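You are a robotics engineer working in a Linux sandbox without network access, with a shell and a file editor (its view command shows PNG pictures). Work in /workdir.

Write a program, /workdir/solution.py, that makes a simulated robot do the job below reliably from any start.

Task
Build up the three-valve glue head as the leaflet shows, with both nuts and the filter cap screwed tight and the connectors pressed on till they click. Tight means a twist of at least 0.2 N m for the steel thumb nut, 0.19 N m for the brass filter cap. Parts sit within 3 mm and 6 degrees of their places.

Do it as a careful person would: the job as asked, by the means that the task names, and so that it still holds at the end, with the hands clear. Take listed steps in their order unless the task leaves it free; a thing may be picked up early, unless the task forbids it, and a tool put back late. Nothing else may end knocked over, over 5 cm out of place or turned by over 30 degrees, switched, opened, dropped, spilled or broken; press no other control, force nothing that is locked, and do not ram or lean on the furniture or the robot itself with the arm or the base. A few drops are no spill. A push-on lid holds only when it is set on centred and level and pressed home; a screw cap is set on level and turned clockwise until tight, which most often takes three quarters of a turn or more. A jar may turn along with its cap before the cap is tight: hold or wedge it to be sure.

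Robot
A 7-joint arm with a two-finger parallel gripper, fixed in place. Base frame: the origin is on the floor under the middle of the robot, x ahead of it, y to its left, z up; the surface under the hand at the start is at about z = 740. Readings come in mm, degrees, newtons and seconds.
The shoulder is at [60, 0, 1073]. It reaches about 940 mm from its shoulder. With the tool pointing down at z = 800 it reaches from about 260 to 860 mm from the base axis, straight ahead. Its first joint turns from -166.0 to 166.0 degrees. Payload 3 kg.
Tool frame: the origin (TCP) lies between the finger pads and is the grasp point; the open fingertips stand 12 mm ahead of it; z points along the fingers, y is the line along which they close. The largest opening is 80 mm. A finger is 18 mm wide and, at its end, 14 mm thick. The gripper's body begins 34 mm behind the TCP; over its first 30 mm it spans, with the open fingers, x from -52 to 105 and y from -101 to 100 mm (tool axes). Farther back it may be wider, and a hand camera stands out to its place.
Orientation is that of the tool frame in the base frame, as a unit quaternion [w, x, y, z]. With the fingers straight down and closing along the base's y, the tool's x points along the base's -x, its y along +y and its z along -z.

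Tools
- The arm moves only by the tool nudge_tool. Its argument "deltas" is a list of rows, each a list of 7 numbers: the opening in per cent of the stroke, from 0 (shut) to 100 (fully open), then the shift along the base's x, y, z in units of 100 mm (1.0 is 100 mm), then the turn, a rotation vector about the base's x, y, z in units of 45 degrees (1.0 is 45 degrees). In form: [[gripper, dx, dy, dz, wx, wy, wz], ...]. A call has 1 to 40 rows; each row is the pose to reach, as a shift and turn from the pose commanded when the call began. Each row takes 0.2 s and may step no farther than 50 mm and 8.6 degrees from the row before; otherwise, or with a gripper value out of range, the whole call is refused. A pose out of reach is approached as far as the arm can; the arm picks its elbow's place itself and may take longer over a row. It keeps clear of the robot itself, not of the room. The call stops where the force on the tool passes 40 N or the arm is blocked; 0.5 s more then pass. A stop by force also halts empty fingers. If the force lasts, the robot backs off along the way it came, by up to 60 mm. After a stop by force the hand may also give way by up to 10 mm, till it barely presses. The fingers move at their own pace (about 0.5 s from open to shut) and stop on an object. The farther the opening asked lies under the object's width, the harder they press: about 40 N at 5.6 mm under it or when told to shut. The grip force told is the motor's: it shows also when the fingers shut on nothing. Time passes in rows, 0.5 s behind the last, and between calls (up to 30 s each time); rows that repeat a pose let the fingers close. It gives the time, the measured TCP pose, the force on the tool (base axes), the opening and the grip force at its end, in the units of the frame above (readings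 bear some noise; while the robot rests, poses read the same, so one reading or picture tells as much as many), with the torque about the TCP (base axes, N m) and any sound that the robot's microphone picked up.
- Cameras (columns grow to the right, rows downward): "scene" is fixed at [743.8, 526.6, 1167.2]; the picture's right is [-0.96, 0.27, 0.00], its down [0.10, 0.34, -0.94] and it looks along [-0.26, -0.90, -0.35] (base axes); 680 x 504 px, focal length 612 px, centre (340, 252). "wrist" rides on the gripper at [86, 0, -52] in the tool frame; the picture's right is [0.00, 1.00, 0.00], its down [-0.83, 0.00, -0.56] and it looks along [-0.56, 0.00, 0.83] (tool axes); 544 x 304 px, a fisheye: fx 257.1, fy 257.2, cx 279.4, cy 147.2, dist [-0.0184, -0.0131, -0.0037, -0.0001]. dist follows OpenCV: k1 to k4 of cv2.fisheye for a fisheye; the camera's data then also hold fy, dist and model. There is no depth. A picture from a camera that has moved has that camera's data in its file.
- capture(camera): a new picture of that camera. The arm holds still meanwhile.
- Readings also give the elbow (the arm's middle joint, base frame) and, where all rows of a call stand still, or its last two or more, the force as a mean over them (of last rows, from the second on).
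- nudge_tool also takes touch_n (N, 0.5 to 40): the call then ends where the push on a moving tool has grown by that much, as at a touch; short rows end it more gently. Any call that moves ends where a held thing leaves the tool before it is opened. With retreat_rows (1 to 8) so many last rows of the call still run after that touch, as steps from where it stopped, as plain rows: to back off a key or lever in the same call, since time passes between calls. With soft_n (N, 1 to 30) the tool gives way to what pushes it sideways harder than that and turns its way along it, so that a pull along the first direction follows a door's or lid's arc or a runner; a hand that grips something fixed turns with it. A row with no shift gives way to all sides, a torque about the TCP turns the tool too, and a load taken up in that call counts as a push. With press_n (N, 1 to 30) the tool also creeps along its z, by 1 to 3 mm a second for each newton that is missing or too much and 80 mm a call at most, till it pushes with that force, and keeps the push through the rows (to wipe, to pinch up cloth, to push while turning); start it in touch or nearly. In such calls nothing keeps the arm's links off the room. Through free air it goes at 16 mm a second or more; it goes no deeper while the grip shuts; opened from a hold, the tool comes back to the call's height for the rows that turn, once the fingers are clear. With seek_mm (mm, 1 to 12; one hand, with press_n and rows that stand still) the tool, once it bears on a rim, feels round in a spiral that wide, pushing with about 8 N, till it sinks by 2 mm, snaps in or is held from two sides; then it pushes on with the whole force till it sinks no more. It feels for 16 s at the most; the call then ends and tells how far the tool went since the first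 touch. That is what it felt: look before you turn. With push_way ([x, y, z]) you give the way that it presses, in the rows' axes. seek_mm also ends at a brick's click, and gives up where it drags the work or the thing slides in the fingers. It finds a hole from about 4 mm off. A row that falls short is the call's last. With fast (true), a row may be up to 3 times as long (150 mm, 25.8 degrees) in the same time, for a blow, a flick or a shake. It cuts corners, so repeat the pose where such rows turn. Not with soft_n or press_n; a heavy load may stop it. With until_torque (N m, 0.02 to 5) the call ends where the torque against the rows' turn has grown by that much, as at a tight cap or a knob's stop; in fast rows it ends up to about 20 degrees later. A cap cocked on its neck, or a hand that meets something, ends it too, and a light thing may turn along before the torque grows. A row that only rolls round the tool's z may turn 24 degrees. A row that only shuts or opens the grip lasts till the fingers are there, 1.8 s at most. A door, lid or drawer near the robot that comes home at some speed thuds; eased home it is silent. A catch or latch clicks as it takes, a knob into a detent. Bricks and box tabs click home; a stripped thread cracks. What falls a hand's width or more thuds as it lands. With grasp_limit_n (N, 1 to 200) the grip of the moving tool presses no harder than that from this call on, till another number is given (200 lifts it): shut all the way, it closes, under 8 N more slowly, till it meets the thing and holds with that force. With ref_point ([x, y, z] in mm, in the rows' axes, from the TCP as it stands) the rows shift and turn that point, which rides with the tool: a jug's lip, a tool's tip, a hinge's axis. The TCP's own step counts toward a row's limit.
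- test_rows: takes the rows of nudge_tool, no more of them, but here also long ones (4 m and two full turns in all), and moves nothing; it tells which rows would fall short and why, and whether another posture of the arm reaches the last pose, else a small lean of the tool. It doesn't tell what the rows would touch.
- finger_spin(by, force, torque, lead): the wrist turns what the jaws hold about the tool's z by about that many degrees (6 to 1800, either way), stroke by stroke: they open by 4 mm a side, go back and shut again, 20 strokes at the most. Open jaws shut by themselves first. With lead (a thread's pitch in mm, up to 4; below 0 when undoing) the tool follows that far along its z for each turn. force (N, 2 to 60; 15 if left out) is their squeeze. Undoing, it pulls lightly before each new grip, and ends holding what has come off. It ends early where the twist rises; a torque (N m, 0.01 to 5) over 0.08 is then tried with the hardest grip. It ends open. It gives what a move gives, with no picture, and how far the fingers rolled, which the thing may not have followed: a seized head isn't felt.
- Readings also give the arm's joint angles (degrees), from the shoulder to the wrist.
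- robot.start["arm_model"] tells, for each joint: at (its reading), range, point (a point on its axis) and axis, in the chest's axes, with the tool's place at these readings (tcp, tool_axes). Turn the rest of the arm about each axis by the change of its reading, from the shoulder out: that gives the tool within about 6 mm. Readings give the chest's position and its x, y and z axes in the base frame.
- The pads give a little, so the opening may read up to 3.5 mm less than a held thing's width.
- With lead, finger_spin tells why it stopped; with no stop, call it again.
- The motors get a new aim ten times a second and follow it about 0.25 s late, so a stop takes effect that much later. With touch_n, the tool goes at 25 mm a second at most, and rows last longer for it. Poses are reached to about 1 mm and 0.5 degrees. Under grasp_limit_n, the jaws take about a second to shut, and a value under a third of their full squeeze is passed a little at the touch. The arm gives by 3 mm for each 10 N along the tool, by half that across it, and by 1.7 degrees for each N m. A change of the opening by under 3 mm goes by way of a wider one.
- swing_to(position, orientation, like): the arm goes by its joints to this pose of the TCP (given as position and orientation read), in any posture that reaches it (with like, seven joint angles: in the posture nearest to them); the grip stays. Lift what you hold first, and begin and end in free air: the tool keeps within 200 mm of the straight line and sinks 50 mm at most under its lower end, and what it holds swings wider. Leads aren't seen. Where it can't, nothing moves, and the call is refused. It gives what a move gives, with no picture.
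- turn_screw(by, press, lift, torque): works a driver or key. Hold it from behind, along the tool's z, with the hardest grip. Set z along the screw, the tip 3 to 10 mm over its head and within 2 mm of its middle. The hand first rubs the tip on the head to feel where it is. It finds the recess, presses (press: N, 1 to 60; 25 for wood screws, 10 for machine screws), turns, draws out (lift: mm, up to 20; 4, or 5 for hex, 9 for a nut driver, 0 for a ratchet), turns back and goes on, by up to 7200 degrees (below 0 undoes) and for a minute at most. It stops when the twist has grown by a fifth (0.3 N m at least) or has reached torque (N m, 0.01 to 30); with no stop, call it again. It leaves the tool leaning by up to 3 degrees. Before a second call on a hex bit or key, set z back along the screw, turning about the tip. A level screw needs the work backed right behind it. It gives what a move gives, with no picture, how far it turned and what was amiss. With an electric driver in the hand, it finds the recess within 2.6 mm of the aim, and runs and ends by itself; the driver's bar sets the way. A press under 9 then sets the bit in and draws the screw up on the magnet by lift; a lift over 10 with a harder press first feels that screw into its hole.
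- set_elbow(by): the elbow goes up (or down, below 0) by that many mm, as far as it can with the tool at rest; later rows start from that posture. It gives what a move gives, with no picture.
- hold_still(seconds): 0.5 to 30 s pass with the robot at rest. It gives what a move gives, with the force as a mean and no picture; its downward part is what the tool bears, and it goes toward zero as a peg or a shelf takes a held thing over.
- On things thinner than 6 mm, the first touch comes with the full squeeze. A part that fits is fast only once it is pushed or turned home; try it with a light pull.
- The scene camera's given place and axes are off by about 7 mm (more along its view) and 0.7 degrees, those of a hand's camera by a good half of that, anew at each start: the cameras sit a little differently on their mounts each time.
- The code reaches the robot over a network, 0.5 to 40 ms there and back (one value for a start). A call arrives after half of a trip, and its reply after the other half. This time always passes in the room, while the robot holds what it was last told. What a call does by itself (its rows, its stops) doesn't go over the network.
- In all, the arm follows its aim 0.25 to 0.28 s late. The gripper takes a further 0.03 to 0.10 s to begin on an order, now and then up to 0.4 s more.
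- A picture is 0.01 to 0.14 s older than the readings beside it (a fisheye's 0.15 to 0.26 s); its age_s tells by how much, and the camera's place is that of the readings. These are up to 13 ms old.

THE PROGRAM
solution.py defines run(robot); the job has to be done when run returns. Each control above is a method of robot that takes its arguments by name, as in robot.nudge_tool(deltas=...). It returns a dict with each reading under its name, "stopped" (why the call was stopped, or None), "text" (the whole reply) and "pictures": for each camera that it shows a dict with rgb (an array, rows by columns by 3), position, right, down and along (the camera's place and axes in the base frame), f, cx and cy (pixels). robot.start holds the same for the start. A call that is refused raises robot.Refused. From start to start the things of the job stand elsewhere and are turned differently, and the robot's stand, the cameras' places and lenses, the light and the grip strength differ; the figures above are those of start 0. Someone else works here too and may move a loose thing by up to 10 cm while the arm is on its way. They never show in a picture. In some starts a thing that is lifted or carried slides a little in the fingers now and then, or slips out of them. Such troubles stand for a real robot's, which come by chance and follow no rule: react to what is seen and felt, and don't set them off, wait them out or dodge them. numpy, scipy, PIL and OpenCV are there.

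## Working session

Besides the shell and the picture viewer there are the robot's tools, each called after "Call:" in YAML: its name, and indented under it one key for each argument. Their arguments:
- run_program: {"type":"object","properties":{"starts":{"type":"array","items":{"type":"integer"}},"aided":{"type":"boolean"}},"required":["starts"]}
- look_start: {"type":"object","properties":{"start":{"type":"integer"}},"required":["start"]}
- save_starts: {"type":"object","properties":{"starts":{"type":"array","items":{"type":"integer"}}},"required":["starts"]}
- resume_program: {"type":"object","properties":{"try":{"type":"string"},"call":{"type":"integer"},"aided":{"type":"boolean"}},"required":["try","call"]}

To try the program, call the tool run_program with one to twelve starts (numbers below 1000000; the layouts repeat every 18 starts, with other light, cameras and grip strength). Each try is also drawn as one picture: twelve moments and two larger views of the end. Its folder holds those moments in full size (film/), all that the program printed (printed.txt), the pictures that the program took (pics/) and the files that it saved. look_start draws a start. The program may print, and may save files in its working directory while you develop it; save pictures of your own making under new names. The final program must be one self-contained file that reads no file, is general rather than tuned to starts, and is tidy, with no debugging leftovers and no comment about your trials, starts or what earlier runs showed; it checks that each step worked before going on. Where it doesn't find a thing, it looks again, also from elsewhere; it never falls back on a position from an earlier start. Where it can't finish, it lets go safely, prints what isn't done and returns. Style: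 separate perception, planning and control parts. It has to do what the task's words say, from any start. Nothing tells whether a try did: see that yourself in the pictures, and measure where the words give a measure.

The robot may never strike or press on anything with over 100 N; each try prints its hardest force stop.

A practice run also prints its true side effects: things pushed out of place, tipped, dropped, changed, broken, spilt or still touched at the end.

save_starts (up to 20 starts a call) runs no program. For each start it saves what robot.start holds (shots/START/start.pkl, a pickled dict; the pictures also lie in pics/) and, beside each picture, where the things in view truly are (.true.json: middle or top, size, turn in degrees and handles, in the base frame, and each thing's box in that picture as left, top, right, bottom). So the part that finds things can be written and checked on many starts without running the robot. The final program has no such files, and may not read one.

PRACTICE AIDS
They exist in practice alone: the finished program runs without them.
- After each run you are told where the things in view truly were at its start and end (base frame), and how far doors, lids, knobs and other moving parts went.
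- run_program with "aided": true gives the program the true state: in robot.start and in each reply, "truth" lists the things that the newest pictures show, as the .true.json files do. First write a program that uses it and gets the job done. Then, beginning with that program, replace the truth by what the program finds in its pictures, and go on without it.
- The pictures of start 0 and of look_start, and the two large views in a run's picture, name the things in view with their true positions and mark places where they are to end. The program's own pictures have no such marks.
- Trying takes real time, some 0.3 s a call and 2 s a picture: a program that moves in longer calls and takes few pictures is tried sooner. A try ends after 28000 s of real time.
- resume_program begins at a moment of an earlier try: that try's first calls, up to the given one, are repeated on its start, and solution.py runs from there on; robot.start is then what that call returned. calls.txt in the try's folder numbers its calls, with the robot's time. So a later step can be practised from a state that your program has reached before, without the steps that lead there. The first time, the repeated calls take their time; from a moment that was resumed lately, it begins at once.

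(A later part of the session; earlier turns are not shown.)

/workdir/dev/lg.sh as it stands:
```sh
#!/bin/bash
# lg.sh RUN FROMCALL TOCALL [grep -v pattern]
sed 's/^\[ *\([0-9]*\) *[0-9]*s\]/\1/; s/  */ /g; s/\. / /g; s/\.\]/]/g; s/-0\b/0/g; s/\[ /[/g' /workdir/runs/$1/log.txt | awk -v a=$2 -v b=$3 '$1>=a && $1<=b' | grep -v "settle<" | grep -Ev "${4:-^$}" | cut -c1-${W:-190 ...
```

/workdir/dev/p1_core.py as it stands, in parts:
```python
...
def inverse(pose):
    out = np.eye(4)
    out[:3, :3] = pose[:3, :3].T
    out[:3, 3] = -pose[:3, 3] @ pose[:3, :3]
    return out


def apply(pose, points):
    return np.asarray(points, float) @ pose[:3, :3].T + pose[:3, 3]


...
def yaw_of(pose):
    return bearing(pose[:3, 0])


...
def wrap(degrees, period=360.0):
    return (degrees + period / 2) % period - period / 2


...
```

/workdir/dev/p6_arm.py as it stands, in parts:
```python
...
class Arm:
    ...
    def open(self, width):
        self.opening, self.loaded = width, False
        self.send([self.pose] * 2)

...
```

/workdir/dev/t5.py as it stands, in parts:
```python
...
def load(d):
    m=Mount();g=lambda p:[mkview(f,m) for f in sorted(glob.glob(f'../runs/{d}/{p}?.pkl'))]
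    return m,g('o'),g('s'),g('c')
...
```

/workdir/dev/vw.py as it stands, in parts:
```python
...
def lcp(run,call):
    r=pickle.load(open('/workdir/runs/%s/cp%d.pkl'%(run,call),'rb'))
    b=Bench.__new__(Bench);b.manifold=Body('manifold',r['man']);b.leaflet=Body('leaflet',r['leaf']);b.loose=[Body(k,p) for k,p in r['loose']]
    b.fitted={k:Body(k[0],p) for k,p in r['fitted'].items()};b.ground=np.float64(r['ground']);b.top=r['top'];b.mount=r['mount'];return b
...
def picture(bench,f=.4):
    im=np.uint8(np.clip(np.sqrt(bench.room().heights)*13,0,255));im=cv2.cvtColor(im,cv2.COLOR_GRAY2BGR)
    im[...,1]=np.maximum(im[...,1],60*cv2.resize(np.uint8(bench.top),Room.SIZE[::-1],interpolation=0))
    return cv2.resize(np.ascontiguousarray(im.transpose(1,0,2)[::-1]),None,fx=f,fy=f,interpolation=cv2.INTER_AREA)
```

View /workdir/view/m.png

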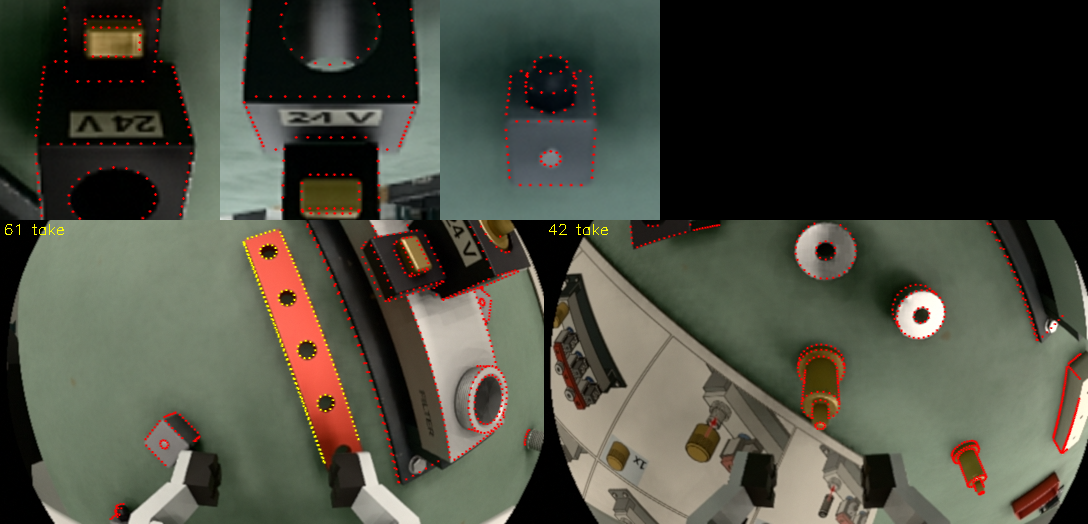

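```bash
cd /workdir/dev; cat > t30.py <<'E'
__name__='x';exec(open('vw.py').read())
for f in sorted(glob.glob('../runs/027_*/log.txt')):
    run=f.split('/')[2];cps=sorted(int(f.split('cp')[-1][:-4]) for f in glob.glob('../runs/%s/cp*.pkl'%run));b=lcp(run,cps[0]);T=None
    for n in range(1,60):
        r=pickle.load(open('../runs/%s/v%03d.pkl'%(run,n),'rb'));t=[t for t in r['truth'] or [] if t['name']=='leaflet']
        if t: T=t[0];break
    if T: print(run,apply(inverse(b.leaflet.pose),T['centre']),T['size'],'%.1f'%wrap(T['yaw']-yaw_of(b.leaflet.pose)),apply(inverse(b.manifold.pose),b.leaflet.place))
b=lcp('027_start5',cps and 491);im=picture(b,.55);cv2.imwrite('/workdir/view/m.png',im[:480])
print(apply(inverse(b.manifold.pose),SHOULDER))
E
python3 t30.py; ./lg.sh 027_start1 228 232 | grep PLAN;  ./lg.sh 027_start1 220 260 | grep PLAN
```

```text
226 PLAN tube at [-26 168 26] tilt 0: roll -39 lean 0 op 35 c 0 -> roll -40 lean 0 op 27 c 0 seat
244 PLAN tube at [-26 169 26] tilt 0: roll -29 lean 0 op 35 c 0 -> roll -35 lean 0 op 27 c 0 seatTraceback (most recent call last):
  File "/workdir/dev/t30.py", line 8, in <module>
    b=lcp('027_start5',cps and 491);im=picture(b,.55);cv2.imwrite('/workdir/view/m.png',im[:480])
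  File "<string>", line 14, in lcp
FileNotFoundError: [Errno 2] No such file or directory: '/workdir/runs/027_start5/cp491.pkl'
```

View /workdir/view/m.png

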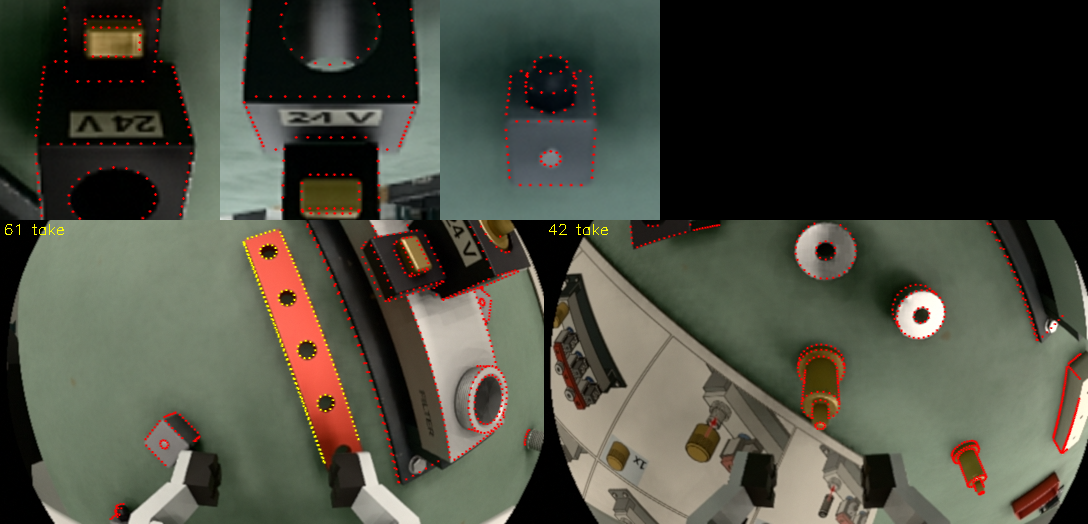

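```bash
cd /workdir/dev; wc -l p*.py; cat p1_core.py p2_kit.py
```

```text
  242 p1_core.py
  147 p2_kit.py
  264 p3_view.py
  124 p3b_find.py
  269 p4_bench.py
  187 p5_plan.py
  187 p5b_grasp.py
  140 p6_arm.py
  470 p7_job.py
 2030 total
"""Builds the three-valve glue head of the leaflet.

Lengths are in mm, angles in degrees, forces in N; poses are 4x4 matrices in the base frame.
The parts of this file: geometry, the models of the kit, perception, planning, control, the job.
"""
import functools
import itertools

import cv2
import numpy as np
from scipy import ndimage
from scipy.spatial.transform import Rotation

# ----------------------------------------------------------------------------------------------
# Geometry
# ----------------------------------------------------------------------------------------------

X, Y, Z = np.eye(3)


def unit(v):
    v = np.asarray(v, float)
    return v / (np.linalg.norm(v, axis=-1, keepdims=True) + 1e-12)


def shift(x=0.0, y=0.0, z=0.0):
    pose = np.eye(4)
    pose[:3, 3] = x, y, z
    return pose


def turn(axis, degrees):
    pose = np.eye(4)
    pose[:3, :3] = cv2.Rodrigues(np.radians(np.asarray(axis, float) * degrees))[0]
    return pose


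def inverse(pose):
    out = np.eye(4)
    out[:3, :3] = pose[:3, :3].T
    out[:3, 3] = -pose[:3, 3] @ pose[:3, :3]
    return out


def apply(pose, points):
    return np.asarray(points, float) @ pose[:3, :3].T + pose[:3, 3]


def nudged(pose, twist):
    """The pose after a shift and a turn (six numbers) in its own axes."""
    return pose @ shift(*twist[:3]) @ turn(twist[3:], 1.0)


def twist_of(pose):
    return np.r_[pose[:3, 3], Rotation.from_matrix(pose[:3, :3]).as_rotvec(degrees=True)]


def gap(a, b):
    """Shift and rotation vector, in base axes, that lead from pose a to pose b."""
    spin = Rotation.from_matrix(b[:3, :3] @ a[:3, :3].T).as_rotvec(degrees=True)
    return b[:3, 3] - a[:3, 3], spin


def between(a, b, share):
    move, spin = gap(a, b)
    pose = turn(spin, share) @ a
    pose[:3, 3] = a[:3, 3] + move * share
    return pose


def yaw_of(pose):
    return bearing(pose[:3, 0])


def bearing(point):
    return float(np.degrees(np.arctan2(point[1], point[0])))


def tilt_of(pose):
    return angle_between(pose[:3, 2], Z)


def angle_between(a, b):
    return float(np.degrees(np.arccos(np.clip(unit(a) @ unit(b), -1, 1))))


def wrap(degrees, period=360.0):
    return (degrees + period / 2) % period - period / 2


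def lattice(*axes):
    """All combinations of the values along each axis, one point to a row."""
    return np.stack(np.meshgrid(*axes, indexing='ij'), -1).reshape(-1, len(axes)).astype(float)


def distance(a, b):
    return float(np.linalg.norm(a[:3, 3] - b[:3, 3]))


class Solid:
    """A convex body: its bounding planes, its corners and sample points on its edges.

    An edge sample is a row of point, tangent and the normals of the two faces that meet there.
    """
    SIDES = 12

    def __init__(self, frame, planes=(), corners=(), edges=(), mantle=None):
        self.planes = np.reshape(planes, (-1, 4)) @ (inverse(frame) * np.outer((1, 1, 1, -1), (1, 1, 1, -1)))
        self.corners = apply(frame, np.reshape(corners, (-1, 3)))
        self.edges = np.concatenate([np.zeros((0, 4, 3)), *edges]) @ frame[:3, :3].T
        self.edges[:, 0] += frame[:3, 3]
        self.mantle = mantle and (frame, *mantle)


def box(x0, x1, y0, y1, z0, z1, step=3.0, edges='all', frame=np.eye(4)):
    low, high = np.array([x0, y0, z0], float), np.array([x1, y1, z1], float)
    planes = np.array([[*a, h] for a, h in zip(np.eye(3), high)]
                      + [[*-a, -l] for a, l in zip(np.eye(3), low)])
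    samples = []
    for along in range(3):
        a, b = [k for k in range(3) if k != along]
        count = max(2, int((high[along] - low[along]) / step))
        for sa, sb in itertools.product((-1, 1), repeat=2):
            if edges == 'none' or (edges == 'top' and (b, sb) != (2, 1)):
                continue
            rows = np.zeros((count, 4, 3))
            rows[:, 0, along] = np.linspace(low[along], high[along], count + 2)[1:-1]
            rows[:, 0, a] = high[a] if sa > 0 else low[a]
            rows[:, 0, b] = high[b] if sb > 0 else low[b]
            rows[:, 1, along], rows[:, 2, a], rows[:, 3, b] = 1, sa, sb
            samples.append(rows)
    corners = np.array(list(itertools.product((x0, x1), (y0, y1), (z0, z1))), float)
    return Solid(frame, np.resize(planes, (Solid.SIDES + 2, 4)), corners, samples)


def spokes(count):
    angles = (np.arange(count) + 0.5) * 2 * np.pi / count
    return np.stack([np.cos(angles), np.sin(angles), 0 * angles], 1)


def circle_samples(radius, z, face, wall):
    out = spokes(int(np.clip(2.2 * radius, 10, 36)))
    flat = face * Z + 0 * out
    return np.stack([radius * out + z * Z, np.cross(Z, out), flat, out if wall else flat], 1)


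def rod(radius, z0, z1, frame=np.eye(4), rims=(True, True), sides=True):
    """A cylinder along the z of its frame; rims and sides tell which outlines show in pictures."""
    offsets = np.r_[np.full(Solid.SIDES, radius * np.cos(np.pi / Solid.SIDES)), z1, -z0]
    planes = np.c_[np.vstack([spokes(Solid.SIDES), Z, -Z]), offsets]
    corners = np.vstack([radius * spokes(16) + z * Z for z in (z0, z1)])
    samples = [circle_samples(radius, z, face, True) for z, face, shown in zip((z0, z1), (-1, 1), rims) if shown]
    return Solid(frame, planes, corners, samples, (radius, z0, z1) if sides else None)


def rim(radius, z, frame=np.eye(4), face=1):
    """The edge of a hole or a spot on a flat face."""
    return Solid(frame, edges=[circle_samples(radius, z, face, False)])


class Shape:
    """A rigid thing made of convex solids."""

    def __init__(self, *solids):
        self.solids = [s for s in solids if len(s.planes)]
        self.planes = np.array([s.planes for s in self.solids])
        self.corners = np.vstack([s.corners for s in self.solids])
        self.edges = np.concatenate([s.edges for s in solids])
        self.mantles = [s.mantle for s in solids if s.mantle]
        ends = np.cumsum([len(s.corners) for s in self.solids])
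        self.spans = [slice(a, b) for a, b in zip([0, *ends], ends)]
        self.middle = (self.corners.min(0) + self.corners.max(0)) / 2
        self.sizes = np.sort(np.ptp(self.corners, axis=0))
        self.area = self.sizes[0] * self.sizes[1]
        self.radius = np.linalg.norm(self.corners - self.middle, axis=1).max()

    def outline(self, eye):
        """Points and tangents of the edges that face the eye, in the shape's own frame."""
        facing = np.einsum('nkj,nj->nk', self.edges[:, 2:], unit(eye - self.edges[:, 0])).max(1) > 0.02
        points, tangents = [self.edges[facing, 0]], [self.edges[facing, 1]]
        for frame, radius, z0, z1 in self.mantles:
            level = apply(inverse(frame), eye) * (1, 1, 0)
            near = radius / (np.linalg.norm(level) + 1e-9)
            if near < 0.8:
                heights = np.linspace(z0, z1, max(2, int((z1 - z0) / 2.5)) + 2)[1:-1, None] * Z
                for side in (-1, 1):
                    foot = near * unit(level) + side * np.sqrt(1 - near ** 2) * np.cross(Z, unit(level))
                    points.append(apply(frame, radius * foot + heights))
                    tangents.append(np.tile(frame[:3, 2], (len(heights), 1)))
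        return np.vstack(points), np.vstack(tangents)

    def hides(self, eye, points, margin=-0.25):
        """Which points lie behind this shape (grown by margin), all in the shape's own frame."""
        sight = eye - points
        length = np.linalg.norm(sight, axis=1)
        sight = sight / length[:, None]
        along = ((self.middle - points) * sight).sum(1)
        aside = np.linalg.norm(self.middle - points - along[:, None] * sight, axis=1)
        near = np.flatnonzero((aside < self.radius + abs(margin)) & (along > -self.radius))
        hidden = np.zeros(len(points), bool)
        if len(near):
            normals = self.planes[..., :3].reshape(-1, 3).T
            slack = self.planes[..., 3].ravel() + margin - points[near] @ normals
            rate = sight[near] @ normals + 1e-9
            size = (len(near), *self.planes.shape[:2])
            cross = (slack / rate).reshape(size)
            leaving = (rate > 0).reshape(size)
            enter = np.where(leaving, 0, cross).max(2).clip(0)
            leave = np.minimum(np.where(leaving, cross, np.inf).min(2), length[near, None])
            hidden[near] = (leave > enter + 0.05).any(1)
        return hidden

    def clearance(self, points):
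        """About how far the points (own frame) are from the shape; below 0 inside it."""
        heights = np.einsum('nj,skj->nsk', points, self.planes[..., :3]) - self.planes[..., 3]
        return heights.max(2).min(1)


class Body:
    """A shape at a pose."""

    def __init__(self, kind, pose, shape=None):
        self.kind = kind
        self.pose = pose
        self.shape = shape or SHAPES[kind]

    @property
    def place(self):
        return self.pose[:3, 3]

    @property
    def middle(self):
        return apply(self.pose, self.shape.middle)

    @property
    def points(self):
        return apply(self.pose, np.vstack([self.shape.corners, self.shape.edges[:, 0]]))

    def hides(self, eye, points, margin=-0.25):
        back = inverse(self.pose)
        return self.shape.hides(apply(back, eye), apply(back, points), margin)


# ----------------------------------------------------------------------------------------------
# The kit and the hand
#
# A part's frame has its origin in the middle of its foot, with z up as it is fitted. The manifold's
# origin is on the table under valve 2, with x toward the filter port and y away from its front.
# ----------------------------------------------------------------------------------------------

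TABLE = 740.0
VALVES = (-65.0, 0.0, 65.0)
STUDS = (-32.5, 32.5)
PORT = 132.0
DECK = 56.0
RACK_SLOTS = [shift(x, 0, 4) for x in (-45, 0, 45)]
SOCKET = shift(0, -31, 10)
GLAND = shift(z=13.9) @ turn(X, 90)
GLAND_SPOTS = apply(GLAND, np.vstack([r * spokes(8) + z * Z for r, z in ((2.5, 20.8), (5.8, 18), (6.3, 14))]))
THREAD_LEAD = 1.5
LEAFLET_HALF_WIDTH, LEAFLET_LEAN = 210.0, turn(X, -33)

SHAPES = {
    'manifold': Shape(
        box(-93, 157, -23, 23, 32, 56.3, edges='top'), box(-93, 157, -20, 20, 0, 32, edges='none'),
        box(-124, 188, -34.5, 34.5, 0, 3, step=6),
        *[rod(3.9, 56, 126.3, shift(x), rims=(False, True)) for x in STUDS],
        *[rod(6.3, 56, 68, shift(x)) for x in VALVES], *[rim(3.5, 68, shift(x)) for x in VALVES],
        rod(15.6, 56, 68, shift(PORT)), rim(11.4, 68, shift(PORT))),
    'deck': Shape(box(-93, 157, -23, 23, 0, 0.3)),
    'leaflet': Shape(box(-LEAFLET_HALF_WIDTH, LEAFLET_HALF_WIDTH, 0, 2, 0, 320, step=10, frame=LEAFLET_LEAN),
                     box(-LEAFLET_HALF_WIDTH, LEAFLET_HALF_WIDTH, 2, 175, 0, 1, edges='none')),
    'rack': Shape(box(-69.2, 69.2, -18, 18, 0, 28.6)),
    'seal': Shape(rod(12.9, 0, 8), rim(7.9, 8), rim(7.9, 0, face=-1)),
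    'plunger': Shape(rod(6, 24.5, 49, rims=(True, False)), rod(4.45, 49, 50.3, rims=(False, True), sides=False),
                     rod(6, 31.6, 42.5, sides=False), rod(2, 6, 24.5, rims=(False, False)),
                     rod(0.8, 0, 6, rims=(False, False), sides=False)),
    'tube': Shape(rod(13.9, 0, 6.1), rod(9.4, 6, 37.8), rod(4, 37.8, 48.4, rims=(True, False)),
                  rod(2.2, 48.4, 51.2, rims=(False, True), sides=False)),
    'coil': Shape(box(-16.8, 16.8, -16.8, 16.8, 0, 34.1), rim(10.1, 34.1), box(-10.8, 10.8, -42.7, -16.8, 0, 9.9),
                  box(-6.1, 6.1, -34.7, -27.3, 9.9, 15.8, step=2)),
    'bar': Shape(box(-78.9, 78.9, -11.9, 11.9, 0, 9.8), *[rim(5.1, 9.8, shift(x)) for x in VALVES],
                 *[rim(4.7, 9.8, shift(x)) for x in STUDS]),
    'nut': Shape(rod(13.4, 6.1, 15.6), rim(4.3, 15.6), rod(7.6, 0, 6.1, rims=(True, False))),
    'connector': Shape(box(-10.8, 10.8, -10.7, 10.7, 1, 23.5), box(-10, 10, -10, 10, 0, 1, edges='none'), rim(2.5, 25),
                       rod(6.2, 10.7, 16.5, GLAND), rod(5.7, 16.5, 19.3, GLAND, rims=(False, False)),
                       rod(4.1, 19.3, 20.7, GLAND, rims=(False, True), sides=False)),
    'filter': Shape(rod(10.4, 0, 46.2), rim(7.9, 46.2)),
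    'cap': Shape(rod(19.9, 0, 39.8), rod(16.6, 39.8, 43, rims=(False, True), sides=False)),
}

# The colour that fills a thing's silhouette, and the colour that is not to be seen right round it.
COLOURS = {'deck': ('white', 'white'), 'rack': ('white', 'white'),
           'seal': ('blue', 'blue'), 'bar': ('red', 'red'), 'tube': ('brass', 'brass'), 'cap': ('brass', 'brass'),
           'coil': ('thing', 'grey'), 'connector': ('grey', 'grey'), 'nut': ('grey', 'grey'),
           'filter': ('steel', 'grey'), 'plunger': ('steel', 'grey')}

# After how many degrees about its z a thing is the same again; 0 for round things.
PERIODS = {'deck': 180, 'rack': 180, 'bar': 180, 'coil': 360, 'connector': 360}


class Grip:
    """Where the pads may bite: a point of the part, the hand's turn about its z, the width there, and a cost."""

    def __init__(self, point, yaw, width, cost=0.0):
        self.frame, self.width, self.cost = shift(*point) @ turn(Z, yaw), width, cost


class Part:
    """How a kind of part is fitted and handled.

    seats: its places on the manifold. mouth: how far over its seat it first meets what guides it.
    lies: turns into its other rests. thread: how far over its seat it comes to rest before it is turned.
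    """

    def __init__(self, name, seats, mouth, grips, lies=(), squeeze=35.0, thread=0.0):
        self.name, self.seats, self.mouth, self.grips = name, seats, mouth, grips
        self.lies, self.squeeze, self.thread = list(lies), squeeze, thread


ON_SIDES = [turn(Y, 90), turn(Y, -90), turn(X, -90)]
UPSIDE_DOWN = turn(Y, 180)

# In the order of the leaflet.
PARTS = {
    'seal': Part('seal', [shift(x, 0, DECK) for x in VALVES], 12, [Grip((0, 0, 7), 0, 25.8)], [turn(Y, 90)]),
    'plunger': Part('plunger needle', [shift(x, 0, 46) for x in VALVES], 22, [Grip((0, 0, 38), 0, 12), Grip((0, 0, 45), 0, 12, 25)],
                    [turn(Y, 90)]),
    'tube': Part('core tube', [shift(x, 0, 64) for x in VALVES], 32, [Grip((0, 0, 27), 0, 18.8), Grip((0, 0, 34), 0, 18.8, 25)],
                 [turn(Y, 96.5)]),
    'coil': Part('valve coil', [shift(x, 0, 70) for x in VALVES], 34,
                 [*[Grip((0, 0, 26), yaw, 33.6) for yaw in (0, 180)],
                  *[Grip((0, 0, 22), yaw, 33.6) for yaw in (90, 270)]], [*ON_SIDES, UPSIDE_DOWN]),
    'bar': Part('clamp bar', [shift(0, 0, 104)], 22,
                [Grip((x, 0, 7.5), 0, 23.8, abs(x)) for x in (0, -16, 16, -50, 50)]),
    'nut': Part('thumb nut', [shift(x, 0, 114) for x in STUDS], 12, [Grip((0, 0, 11.5), 0, 26.4)],
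                [UPSIDE_DOWN, turn(Y, 90), turn(Y, 50)], thread=7.3),
    'connector': Part('connector', [shift(x, 0, 70) @ SOCKET for x in VALVES], 8,
                      [Grip((0, 0, 14), 90, 21.4), Grip((0, 0, 14), 270, 21.4, 15),
                       *[Grip((0, -4.9, 14), yaw, 31.2, 30) for yaw in (0, 180)]], [*ON_SIDES, UPSIDE_DOWN]),
    'filter': Part('filter screen', [shift(PORT, 0, 44)], 24, [Grip((0, 0, 34), 0, 21.2), Grip((0, 0, 42), 0, 21.2, 25)],
                   [turn(Y, 90)], squeeze=20.0),
    'cap': Part('filter cap', [shift(PORT, 0, DECK)], 12, [Grip((0, 0, 35), 0, 39.8)], [turn(Y, 90), UPSIDE_DOWN],
                thread=5.0),
}
STEPS = [(kind, index) for kind, part in PARTS.items() for index in range(len(part.seats))]


def name_of(kind, index):
    return PARTS[kind].name + f' {index + 1}' * (len(PARTS[kind].seats) > 1)


class Rest:
    """A way for a thing to lie on a level: its turn from upright, its middle's height and the yaws to try."""

    def __init__(self, kind, spin=np.eye(4)):
        shape = SHAPES[kind]
        self.turn = spin
        self.height = -apply(spin, shape.corners - shape.middle)[:, 2].min()
        period = PERIODS.get(kind, 0) if abs(spin[2, 2]) > 0.99 else 360
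        step = min(12.0, np.degrees(0.25 * shape.sizes[1] / shape.radius))
        self.yaws = np.linspace(0, period, int(period / step) + 1, endpoint=False)


def hand_shape(width):
    """The fingers and the underside of the gripper, a little too large, as they hide things."""
    solids = [box(-24, 24, -102, 102, -100, -32, edges='none')]
    for side in (1, -1):
        solids.append(box(-10.5, 10.5, *sorted([side * (width / 2 - 1.5), side * (width / 2 + 16)]), -14, 13.5,
                          edges='none'))
        solids.append(box(-12, 12, *sorted([side * width / 2, side * (width / 2 + 28)]), -40, -10, edges='none'))
    return Shape(*solids)


def skin(x0, x1, y0, y1, z0, z1, pitch):
    """Points on the faces of a box."""
    low, high = np.array([x0, y0, z0]), np.array([x1, y1, z1])
    points = lattice(*[np.linspace(a, b, int(abs(b - a) / pitch) + 2) for a, b in zip(low, high)])
    return points[((points == low) | (points == high)).any(1)]


@functools.lru_cache(64)
def hand_points(width):
    """Points all over the hand in the tool frame: fingers, body, the box on its back, the camera and its arm."""
    finger = np.vstack([skin(-9, 9, 0, 14.5, -6, 12, 4), skin(-10, 10, 0, 21, -11, -6, 5),
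                        skin(-10.5, 10.5, 0, 26.5, -34, -11, 6)]) + width / 2 * Y
    return np.vstack([finger, finger * (1, -1, 1), skin(-18.5, 18.5, -102, 102, -62, -31, 7),
                      skin(-32, 32, -102, 102, -105, -64, 12), skin(-53, -28, -16, 16, -80, -41, 6),
                      skin(76, 113, -14, 14, -90, -44, 8), skin(31, 76, -8, 8, -105, -62, 10)])
```

```bash
cd /workdir/dev; cat p3_view.py
```

```text
# ----------------------------------------------------------------------------------------------
# Perception: cameras and the fitting of shapes to edges
# ----------------------------------------------------------------------------------------------


def ramp(values, zero, one):
    return np.clip((values - zero) / (one - zero), 0, 1)


def colour_maps(image, valid):
    """For each material, how much each pixel looks like it (0 to 1), judged against the green table top."""
    logs = np.log(cv2.GaussianBlur(image, (0, 0), 0.6) + 12)
    tones = np.dstack([logs[..., 0] - logs[..., 1], logs[..., 2] - logs[..., 1], logs[..., 1]])
    lit = tones[valid & (image[..., 1] > 45)]
    counts, reds, blues = np.histogram2d(lit[:, 0], lit[:, 1], 70, [(-0.6, 0.1), (-0.5, 0.2)])
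    greenish = np.add.outer(reds[1:], blues[1:]) < -0.16
    peak = np.unravel_index(np.argmax(ndimage.gaussian_filter(counts * greenish, 1.5)), counts.shape)
    ground = np.array([reds[peak[0]] + 0.005, blues[peak[1]] + 0.005])
    red, blue = np.moveaxis(tones[..., :2] - ground, 2, 0)
    plain = np.float32(valid & (np.abs(red - blue) < 0.1) & (np.abs(red + blue + 0.08) < 0.15))
    usual = np.r_[ground, np.median(tones[plain > 0, 2]) if plain.any() else 4.8]

    def spread(values):
        return cv2.resize(cv2.GaussianBlur(values[::4, ::4], (0, 0), 5), image.shape[1::-1])

    local = (spread(tones * plain[..., None]) + 0.02 * usual) / (spread(plain)[..., None] + 0.02)
    red, blue, light = np.moveaxis((tones - local).astype(np.float32), 2, 0)
    maps = {'red': ramp(red, 0.45, 0.7) * ramp(red + blue, 0.3, 0.55),
            'blue': ramp(blue - red, 0.2, 0.45) * ramp(blue, 0.12, 0.3) * ramp(light + blue, -1.2, -0.9)}
    maps['brass'] = ramp(red - blue, 0.15, 0.35) * ramp(light + red, -1.2, -0.8) * (1 - maps['red'])
    pale = np.maximum(ramp(red + blue, 0.04, 0.16), ramp(np.abs(light + 0.1), 0.45, 0.8))
    maps['grey'] = pale * (1 - np.max(list(maps.values()), 0))
    maps['thing'] = np.max(list(maps.values()), 0)
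    maps['white'] = maps['thing'] * ramp(light, -0.1, 0.15)
    maps['steel'] = np.maximum(maps['grey'], ramp(light, -0.2, -0.45) * (1 - maps['thing']))
    maps['dark'] = ramp(light, -0.55, -0.95)
    maps['table'] = (1 - maps['thing']) * ramp(red + blue, 0.1, 0.05)
    return maps


class Mount:
    """How the hand camera really sits, as a correction of the place that is told for it."""
    DOUBT = (3, 3, 3, 0.5, 0.5, 0.5, 0.003)

    def __init__(self):
        self.correction = np.eye(4)
        self.zoom = 1.0


class View:
    """A picture with its camera and, for the hand camera, the state of the hand."""
    FIELD = np.radians(58)
    WOBBLE = (0.15, 0.15, 0.15, 0.04, 0.04, 0.04)

    def __init__(self, picture, mount=None, tool=None, width=80.0):
        left, _, right = np.linalg.svd(np.array([picture[k] for k in ('right', 'down', 'along')], float).T)
        self.told = shift(*picture['position'])
        self.told[:3, :3] = left @ right
        self.mount = mount or Mount()
        self.wobble = np.eye(4)
        self.focal = np.array([picture['f'], picture.get('fy', picture['f'])], float)
        self.centre = np.array([picture['cx'], picture['cy']], float)
        self.dist = np.array(picture['dist']) if picture.get('model') == 'fisheye' else None
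        self.image = np.asarray(picture['rgb'])[..., :3].astype(np.float32)
        self.tool = tool
        self.fingers = [] if tool is None else [Body('hand', tool, hand_shape(width))]
        self.covers = {}

    def grid(self):
        height, width = self.image.shape[:2]
        return np.dstack(np.meshgrid(np.arange(width), np.arange(height)))

    def gain(self):
        """What makes up for the fainter edges in the shade."""
        return np.clip(110 / (cv2.GaussianBlur(self.image.max(2), (0, 0), 6) + 10), 1, 2.5)

    def maps(self):
        return colour_maps(self.image, self.free(()) > 0)

    def free(self, bodies):
        """1 where the picture shows neither the hand nor any of the bodies, else 0."""
        coarse = self.grid[::2, ::2]
        covered, far = ~self.frames(coarse, 0), None
        for body in (*self.fingers, *bodies):
            key = body.kind, body.pose.tobytes()
            if key not in self.covers:
                far = self.eye + 3000 * self.rays(coarse).reshape(-1, 3) if far is None else far
                self.covers[key] = body.hides(self.eye, far, 1.5).reshape(covered.shape)
            covered = covered | self.covers[key]
        return cv2.resize(np.float32(~covered), self.image.shape[1::-1], interpolation=cv2.INTER_NEAREST)

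    def scale(self, point):
        """Pixels to a mm at the point."""
        return self.focal[0] / np.linalg.norm(point - self.eye)

    @property
    def pose(self):
        return self.told @ self.mount.correction @ self.wobble

    @property
    def eye(self):
        return self.pose[:3, 3]

    def bend(self, angle):
        k, square = self.dist, angle * angle
        return 1 + square * (k[0] + square * (k[1] + square * (k[2] + square * k[3])))

    def pixels(self, local):
        side = np.hypot(local[..., 0], local[..., 1]) + 1e-9
        if self.dist is None:
            scale = 1 / np.maximum(local[..., 2], 1e-3)
        else:
            angle = np.minimum(np.arctan2(side, local[..., 2]), 1.3)
            scale = angle * self.bend(angle) / side
        return local[..., :2] * scale[..., None] * self.focal * self.mount.zoom + self.centre

    def project(self, points):
        return self.pixels(apply(inverse(self.pose), points))

    def rays(self, pixels):
        flat = (np.asarray(pixels, float) - self.centre) / self.focal / self.mount.zoom
        side = np.linalg.norm(flat, axis=-1, keepdims=True) + 1e-9
        angle = np.arctan(side) if self.dist is None else np.minimum(side, 1.15)
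        if self.dist is not None:
            for _ in range(6):
                angle = np.minimum(side, 1.15) / self.bend(angle)
        return np.concatenate([flat / side * np.sin(angle), np.cos(angle)], -1) @ self.pose[:3, :3].T

    def on_level(self, pixels, z):
        rays = self.rays(pixels)
        return self.eye + rays * ((z - self.eye[2]) / np.minimum(rays[..., 2:], -1e-3))

    def frames(self, pixels, border=3):
        height, width = self.image.shape[:2]
        inside = ((pixels >= border) & (pixels <= (width - 1 - border, height - 1 - border))).all(-1)
        if self.dist is not None:
            inside &= np.linalg.norm((pixels - self.centre) / self.focal, axis=-1) < self.FIELD - border / self.focal[0]
        return inside

    def sees(self, points, others=()):
        seen = self.frames(self.project(points))
        for body in (*self.fingers, *others):
            index = np.flatnonzero(seen)
            if len(index):
                seen[index] = ~body.hides(self.eye, points[index])
        return seen


def sample(image, pixels, how=cv2.INTER_LINEAR, border=cv2.BORDER_REPLICATE):
    pixels = np.asarray(pixels, np.float32)
    grid = pixels if pixels.ndim == 3 else pixels[None]
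    values = cv2.remap(image, grid[..., 0], grid[..., 1], how, borderMode=border)
    return values if pixels.ndim == 3 else values[0]


def match_edges(view, body, others, span):
    """Seeks the picture's edge across each visible outline point of the body, up to span pixels off.

    Gives the points, the edge normals in the picture, the offsets found and their weights.
    """
    eye = view.eye
    local, tangents = body.shape.outline(apply(inverse(body.pose), eye))
    points = apply(body.pose, local)
    seen = view.sees(points, [body] + [o for o in others if o is not body])
    if not seen.any():
        return np.zeros((0, 3)), np.zeros((0, 2)), np.zeros(0), np.zeros(0)
    points, tangents = points[seen], tangents[seen] @ body.pose[:3, :3].T
    pixels = view.project(points)
    along = unit(view.project(points + 0.1 * tangents) - pixels)
    across = np.stack([along[:, 1], -along[:, 0]], 1)
    steps = np.arange(-span - 1, span + 1.01, 0.25)
    line = pixels[:, None] + steps[:, None] * across[:, None]
    profile = sum(sample(view.image, line + k * along[:, None], cv2.INTER_CUBIC) for k in (-1, 0, 1)) / 3
    slope = np.linalg.norm(profile[:, 4:] - profile[:, :-4], axis=2) * sample(view.gain, pixels)[:, None]
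    steps = steps[3:-3]
    before, here, after = slope[:, :-2], slope[:, 1:-1], slope[:, 2:]
    merit = np.sqrt(np.minimum(here, 90)) * np.exp(-(steps / span) ** 2) * ((here >= before) & (here >= after))
    pick = np.arange(len(points)), merit.argmax(1)
    curve = np.minimum(before[pick] - 2 * here[pick] + after[pick], -1e-6)
    offsets = steps[pick[1]] + 0.125 * np.clip((before[pick] - after[pick]) / curve, -1, 1)
    weights = np.clip((here[pick] - 5) / 20, 0, 1) * (merit[pick] > 0)
    return points, across, offsets, weights


def edge_rates(view, frame, points, across):
    """How far the edges move in the picture as the points follow a twist of the frame."""
    pixels = view.project(points)
    pull = np.stack([((view.project(points + 0.02 * axis) - pixels) * across).sum(1) / 0.02
                     for axis in frame[:3, :3].T], 1)
    return np.c_[pull, np.cross(apply(inverse(frame), points), pull) * np.pi / 180]


def trust(offsets, weights, span):
    return weights / (1 + (offsets / np.maximum(0.45, 0.3 * span)) ** 2) ** 2 / 0.5 ** 2


def agreement(offsets, weights):
    return float(np.mean(weights * np.exp(-(offsets / 0.9) ** 2)))


def fit(body, views, doubt, others=(), off=3.0, frame=None):
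    """Moves the body, which may be some mm off, till its outline lies on the edges of the views.

    doubt: how unsure its pose is, as six standard deviations in the frame (level and at its middle if left out).
    Gives the share of the outline that found an edge.
    """
    first = shift(*body.middle) if frame is None else frame
    frame, local = first, inverse(first) @ body.pose
    stiffness = np.diag(1 / np.maximum(doubt, 1e-3) ** 2)
    for narrowing in (1, 0.65, 0.4, 0):
        blocks = []
        for view in views:
            span = round(float(np.clip(narrowing * off * view.scale(body.middle), 1.5 + narrowing, 14)) * 4) / 4
            points, across, offsets, weights = match_edges(view, body, others, span)
            if len(points):
                blocks.append((edge_rates(view, frame, points, across), offsets, weights, np.full(len(points), span)))
        if sum(len(block[1]) for block in blocks) < 8:
            return 0.0
        rates, offsets, weights, spans = (np.concatenate(part) for part in zip(*blocks))
        drift, step = twist_of(inverse(first) @ frame), np.zeros(6)
        for width in (2 * spans, spans, spans):
            weighed = rates.T * trust(offsets - rates @ step, weights, width)
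            step = np.linalg.solve(weighed @ rates + stiffness, weighed @ offsets - stiffness @ drift)
        frame = nudged(frame, step)
        body.pose = frame @ local
    return agreement(offsets - rates @ step, weights)


def calibrate(views, bodies, doubts, spans=(4, 3, 2, 1.5, 1.5)):
    """Fits the camera's mount together with the bodies and the small pose errors of each view."""
    mount = views[0].mount
    sigma = np.r_[Mount.DOUBT, np.ravel(doubts), np.tile(View.WOBBLE, len(views))]
    stiffness = np.diag(1 / np.maximum(sigma, 1e-4) ** 2)
    firsts = [b.pose for b in bodies]
    for span in spans:
        blocks = []
        for (v, view), (b, body) in itertools.product(enumerate(views), enumerate(bodies)):
            points, across, offsets, weights = match_edges(view, body, bodies, span)
            if len(points):
                rates = np.zeros((len(points), len(sigma)))
                at = 7 + 6 * (len(bodies) + v)
                rates[:, :6] = rates[:, at:at + 6] = -edge_rates(view, view.pose, points, across)
                rates[:, 6] = ((view.project(points) - view.centre) * across).sum(1)
                rates[:, 7 + 6 * b:13 + 6 * b] = edge_rates(view, body.pose, points, across)
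                blocks.append((rates, offsets, weights))
        rates, offsets, weights = (np.concatenate(part) for part in zip(*blocks))
        drift = np.concatenate([twist_of(mount.correction), [mount.zoom - 1]]
                               + [twist_of(inverse(f) @ b.pose) for f, b in zip(firsts, bodies)]
                               + [twist_of(view.wobble) for view in views])
        step = np.zeros(len(sigma))
        for width in (2 * span, span, span):
            weighed = rates.T * trust(offsets - rates @ step, weights, width) / 4
            step = np.linalg.solve(weighed @ rates + stiffness, weighed @ offsets - stiffness @ drift)
        mount.correction, mount.zoom = nudged(mount.correction, step[:6]), mount.zoom + step[6]
        twists = step[7:].reshape(-1, 6)
        for body, twist in zip(bodies, twists):
            body.pose = nudged(body.pose, twist)
        for view, twist in zip(views, twists[len(bodies):]):
            view.wobble = nudged(view.wobble, twist)
    return agreement(offsets - rates @ step, weights)
```

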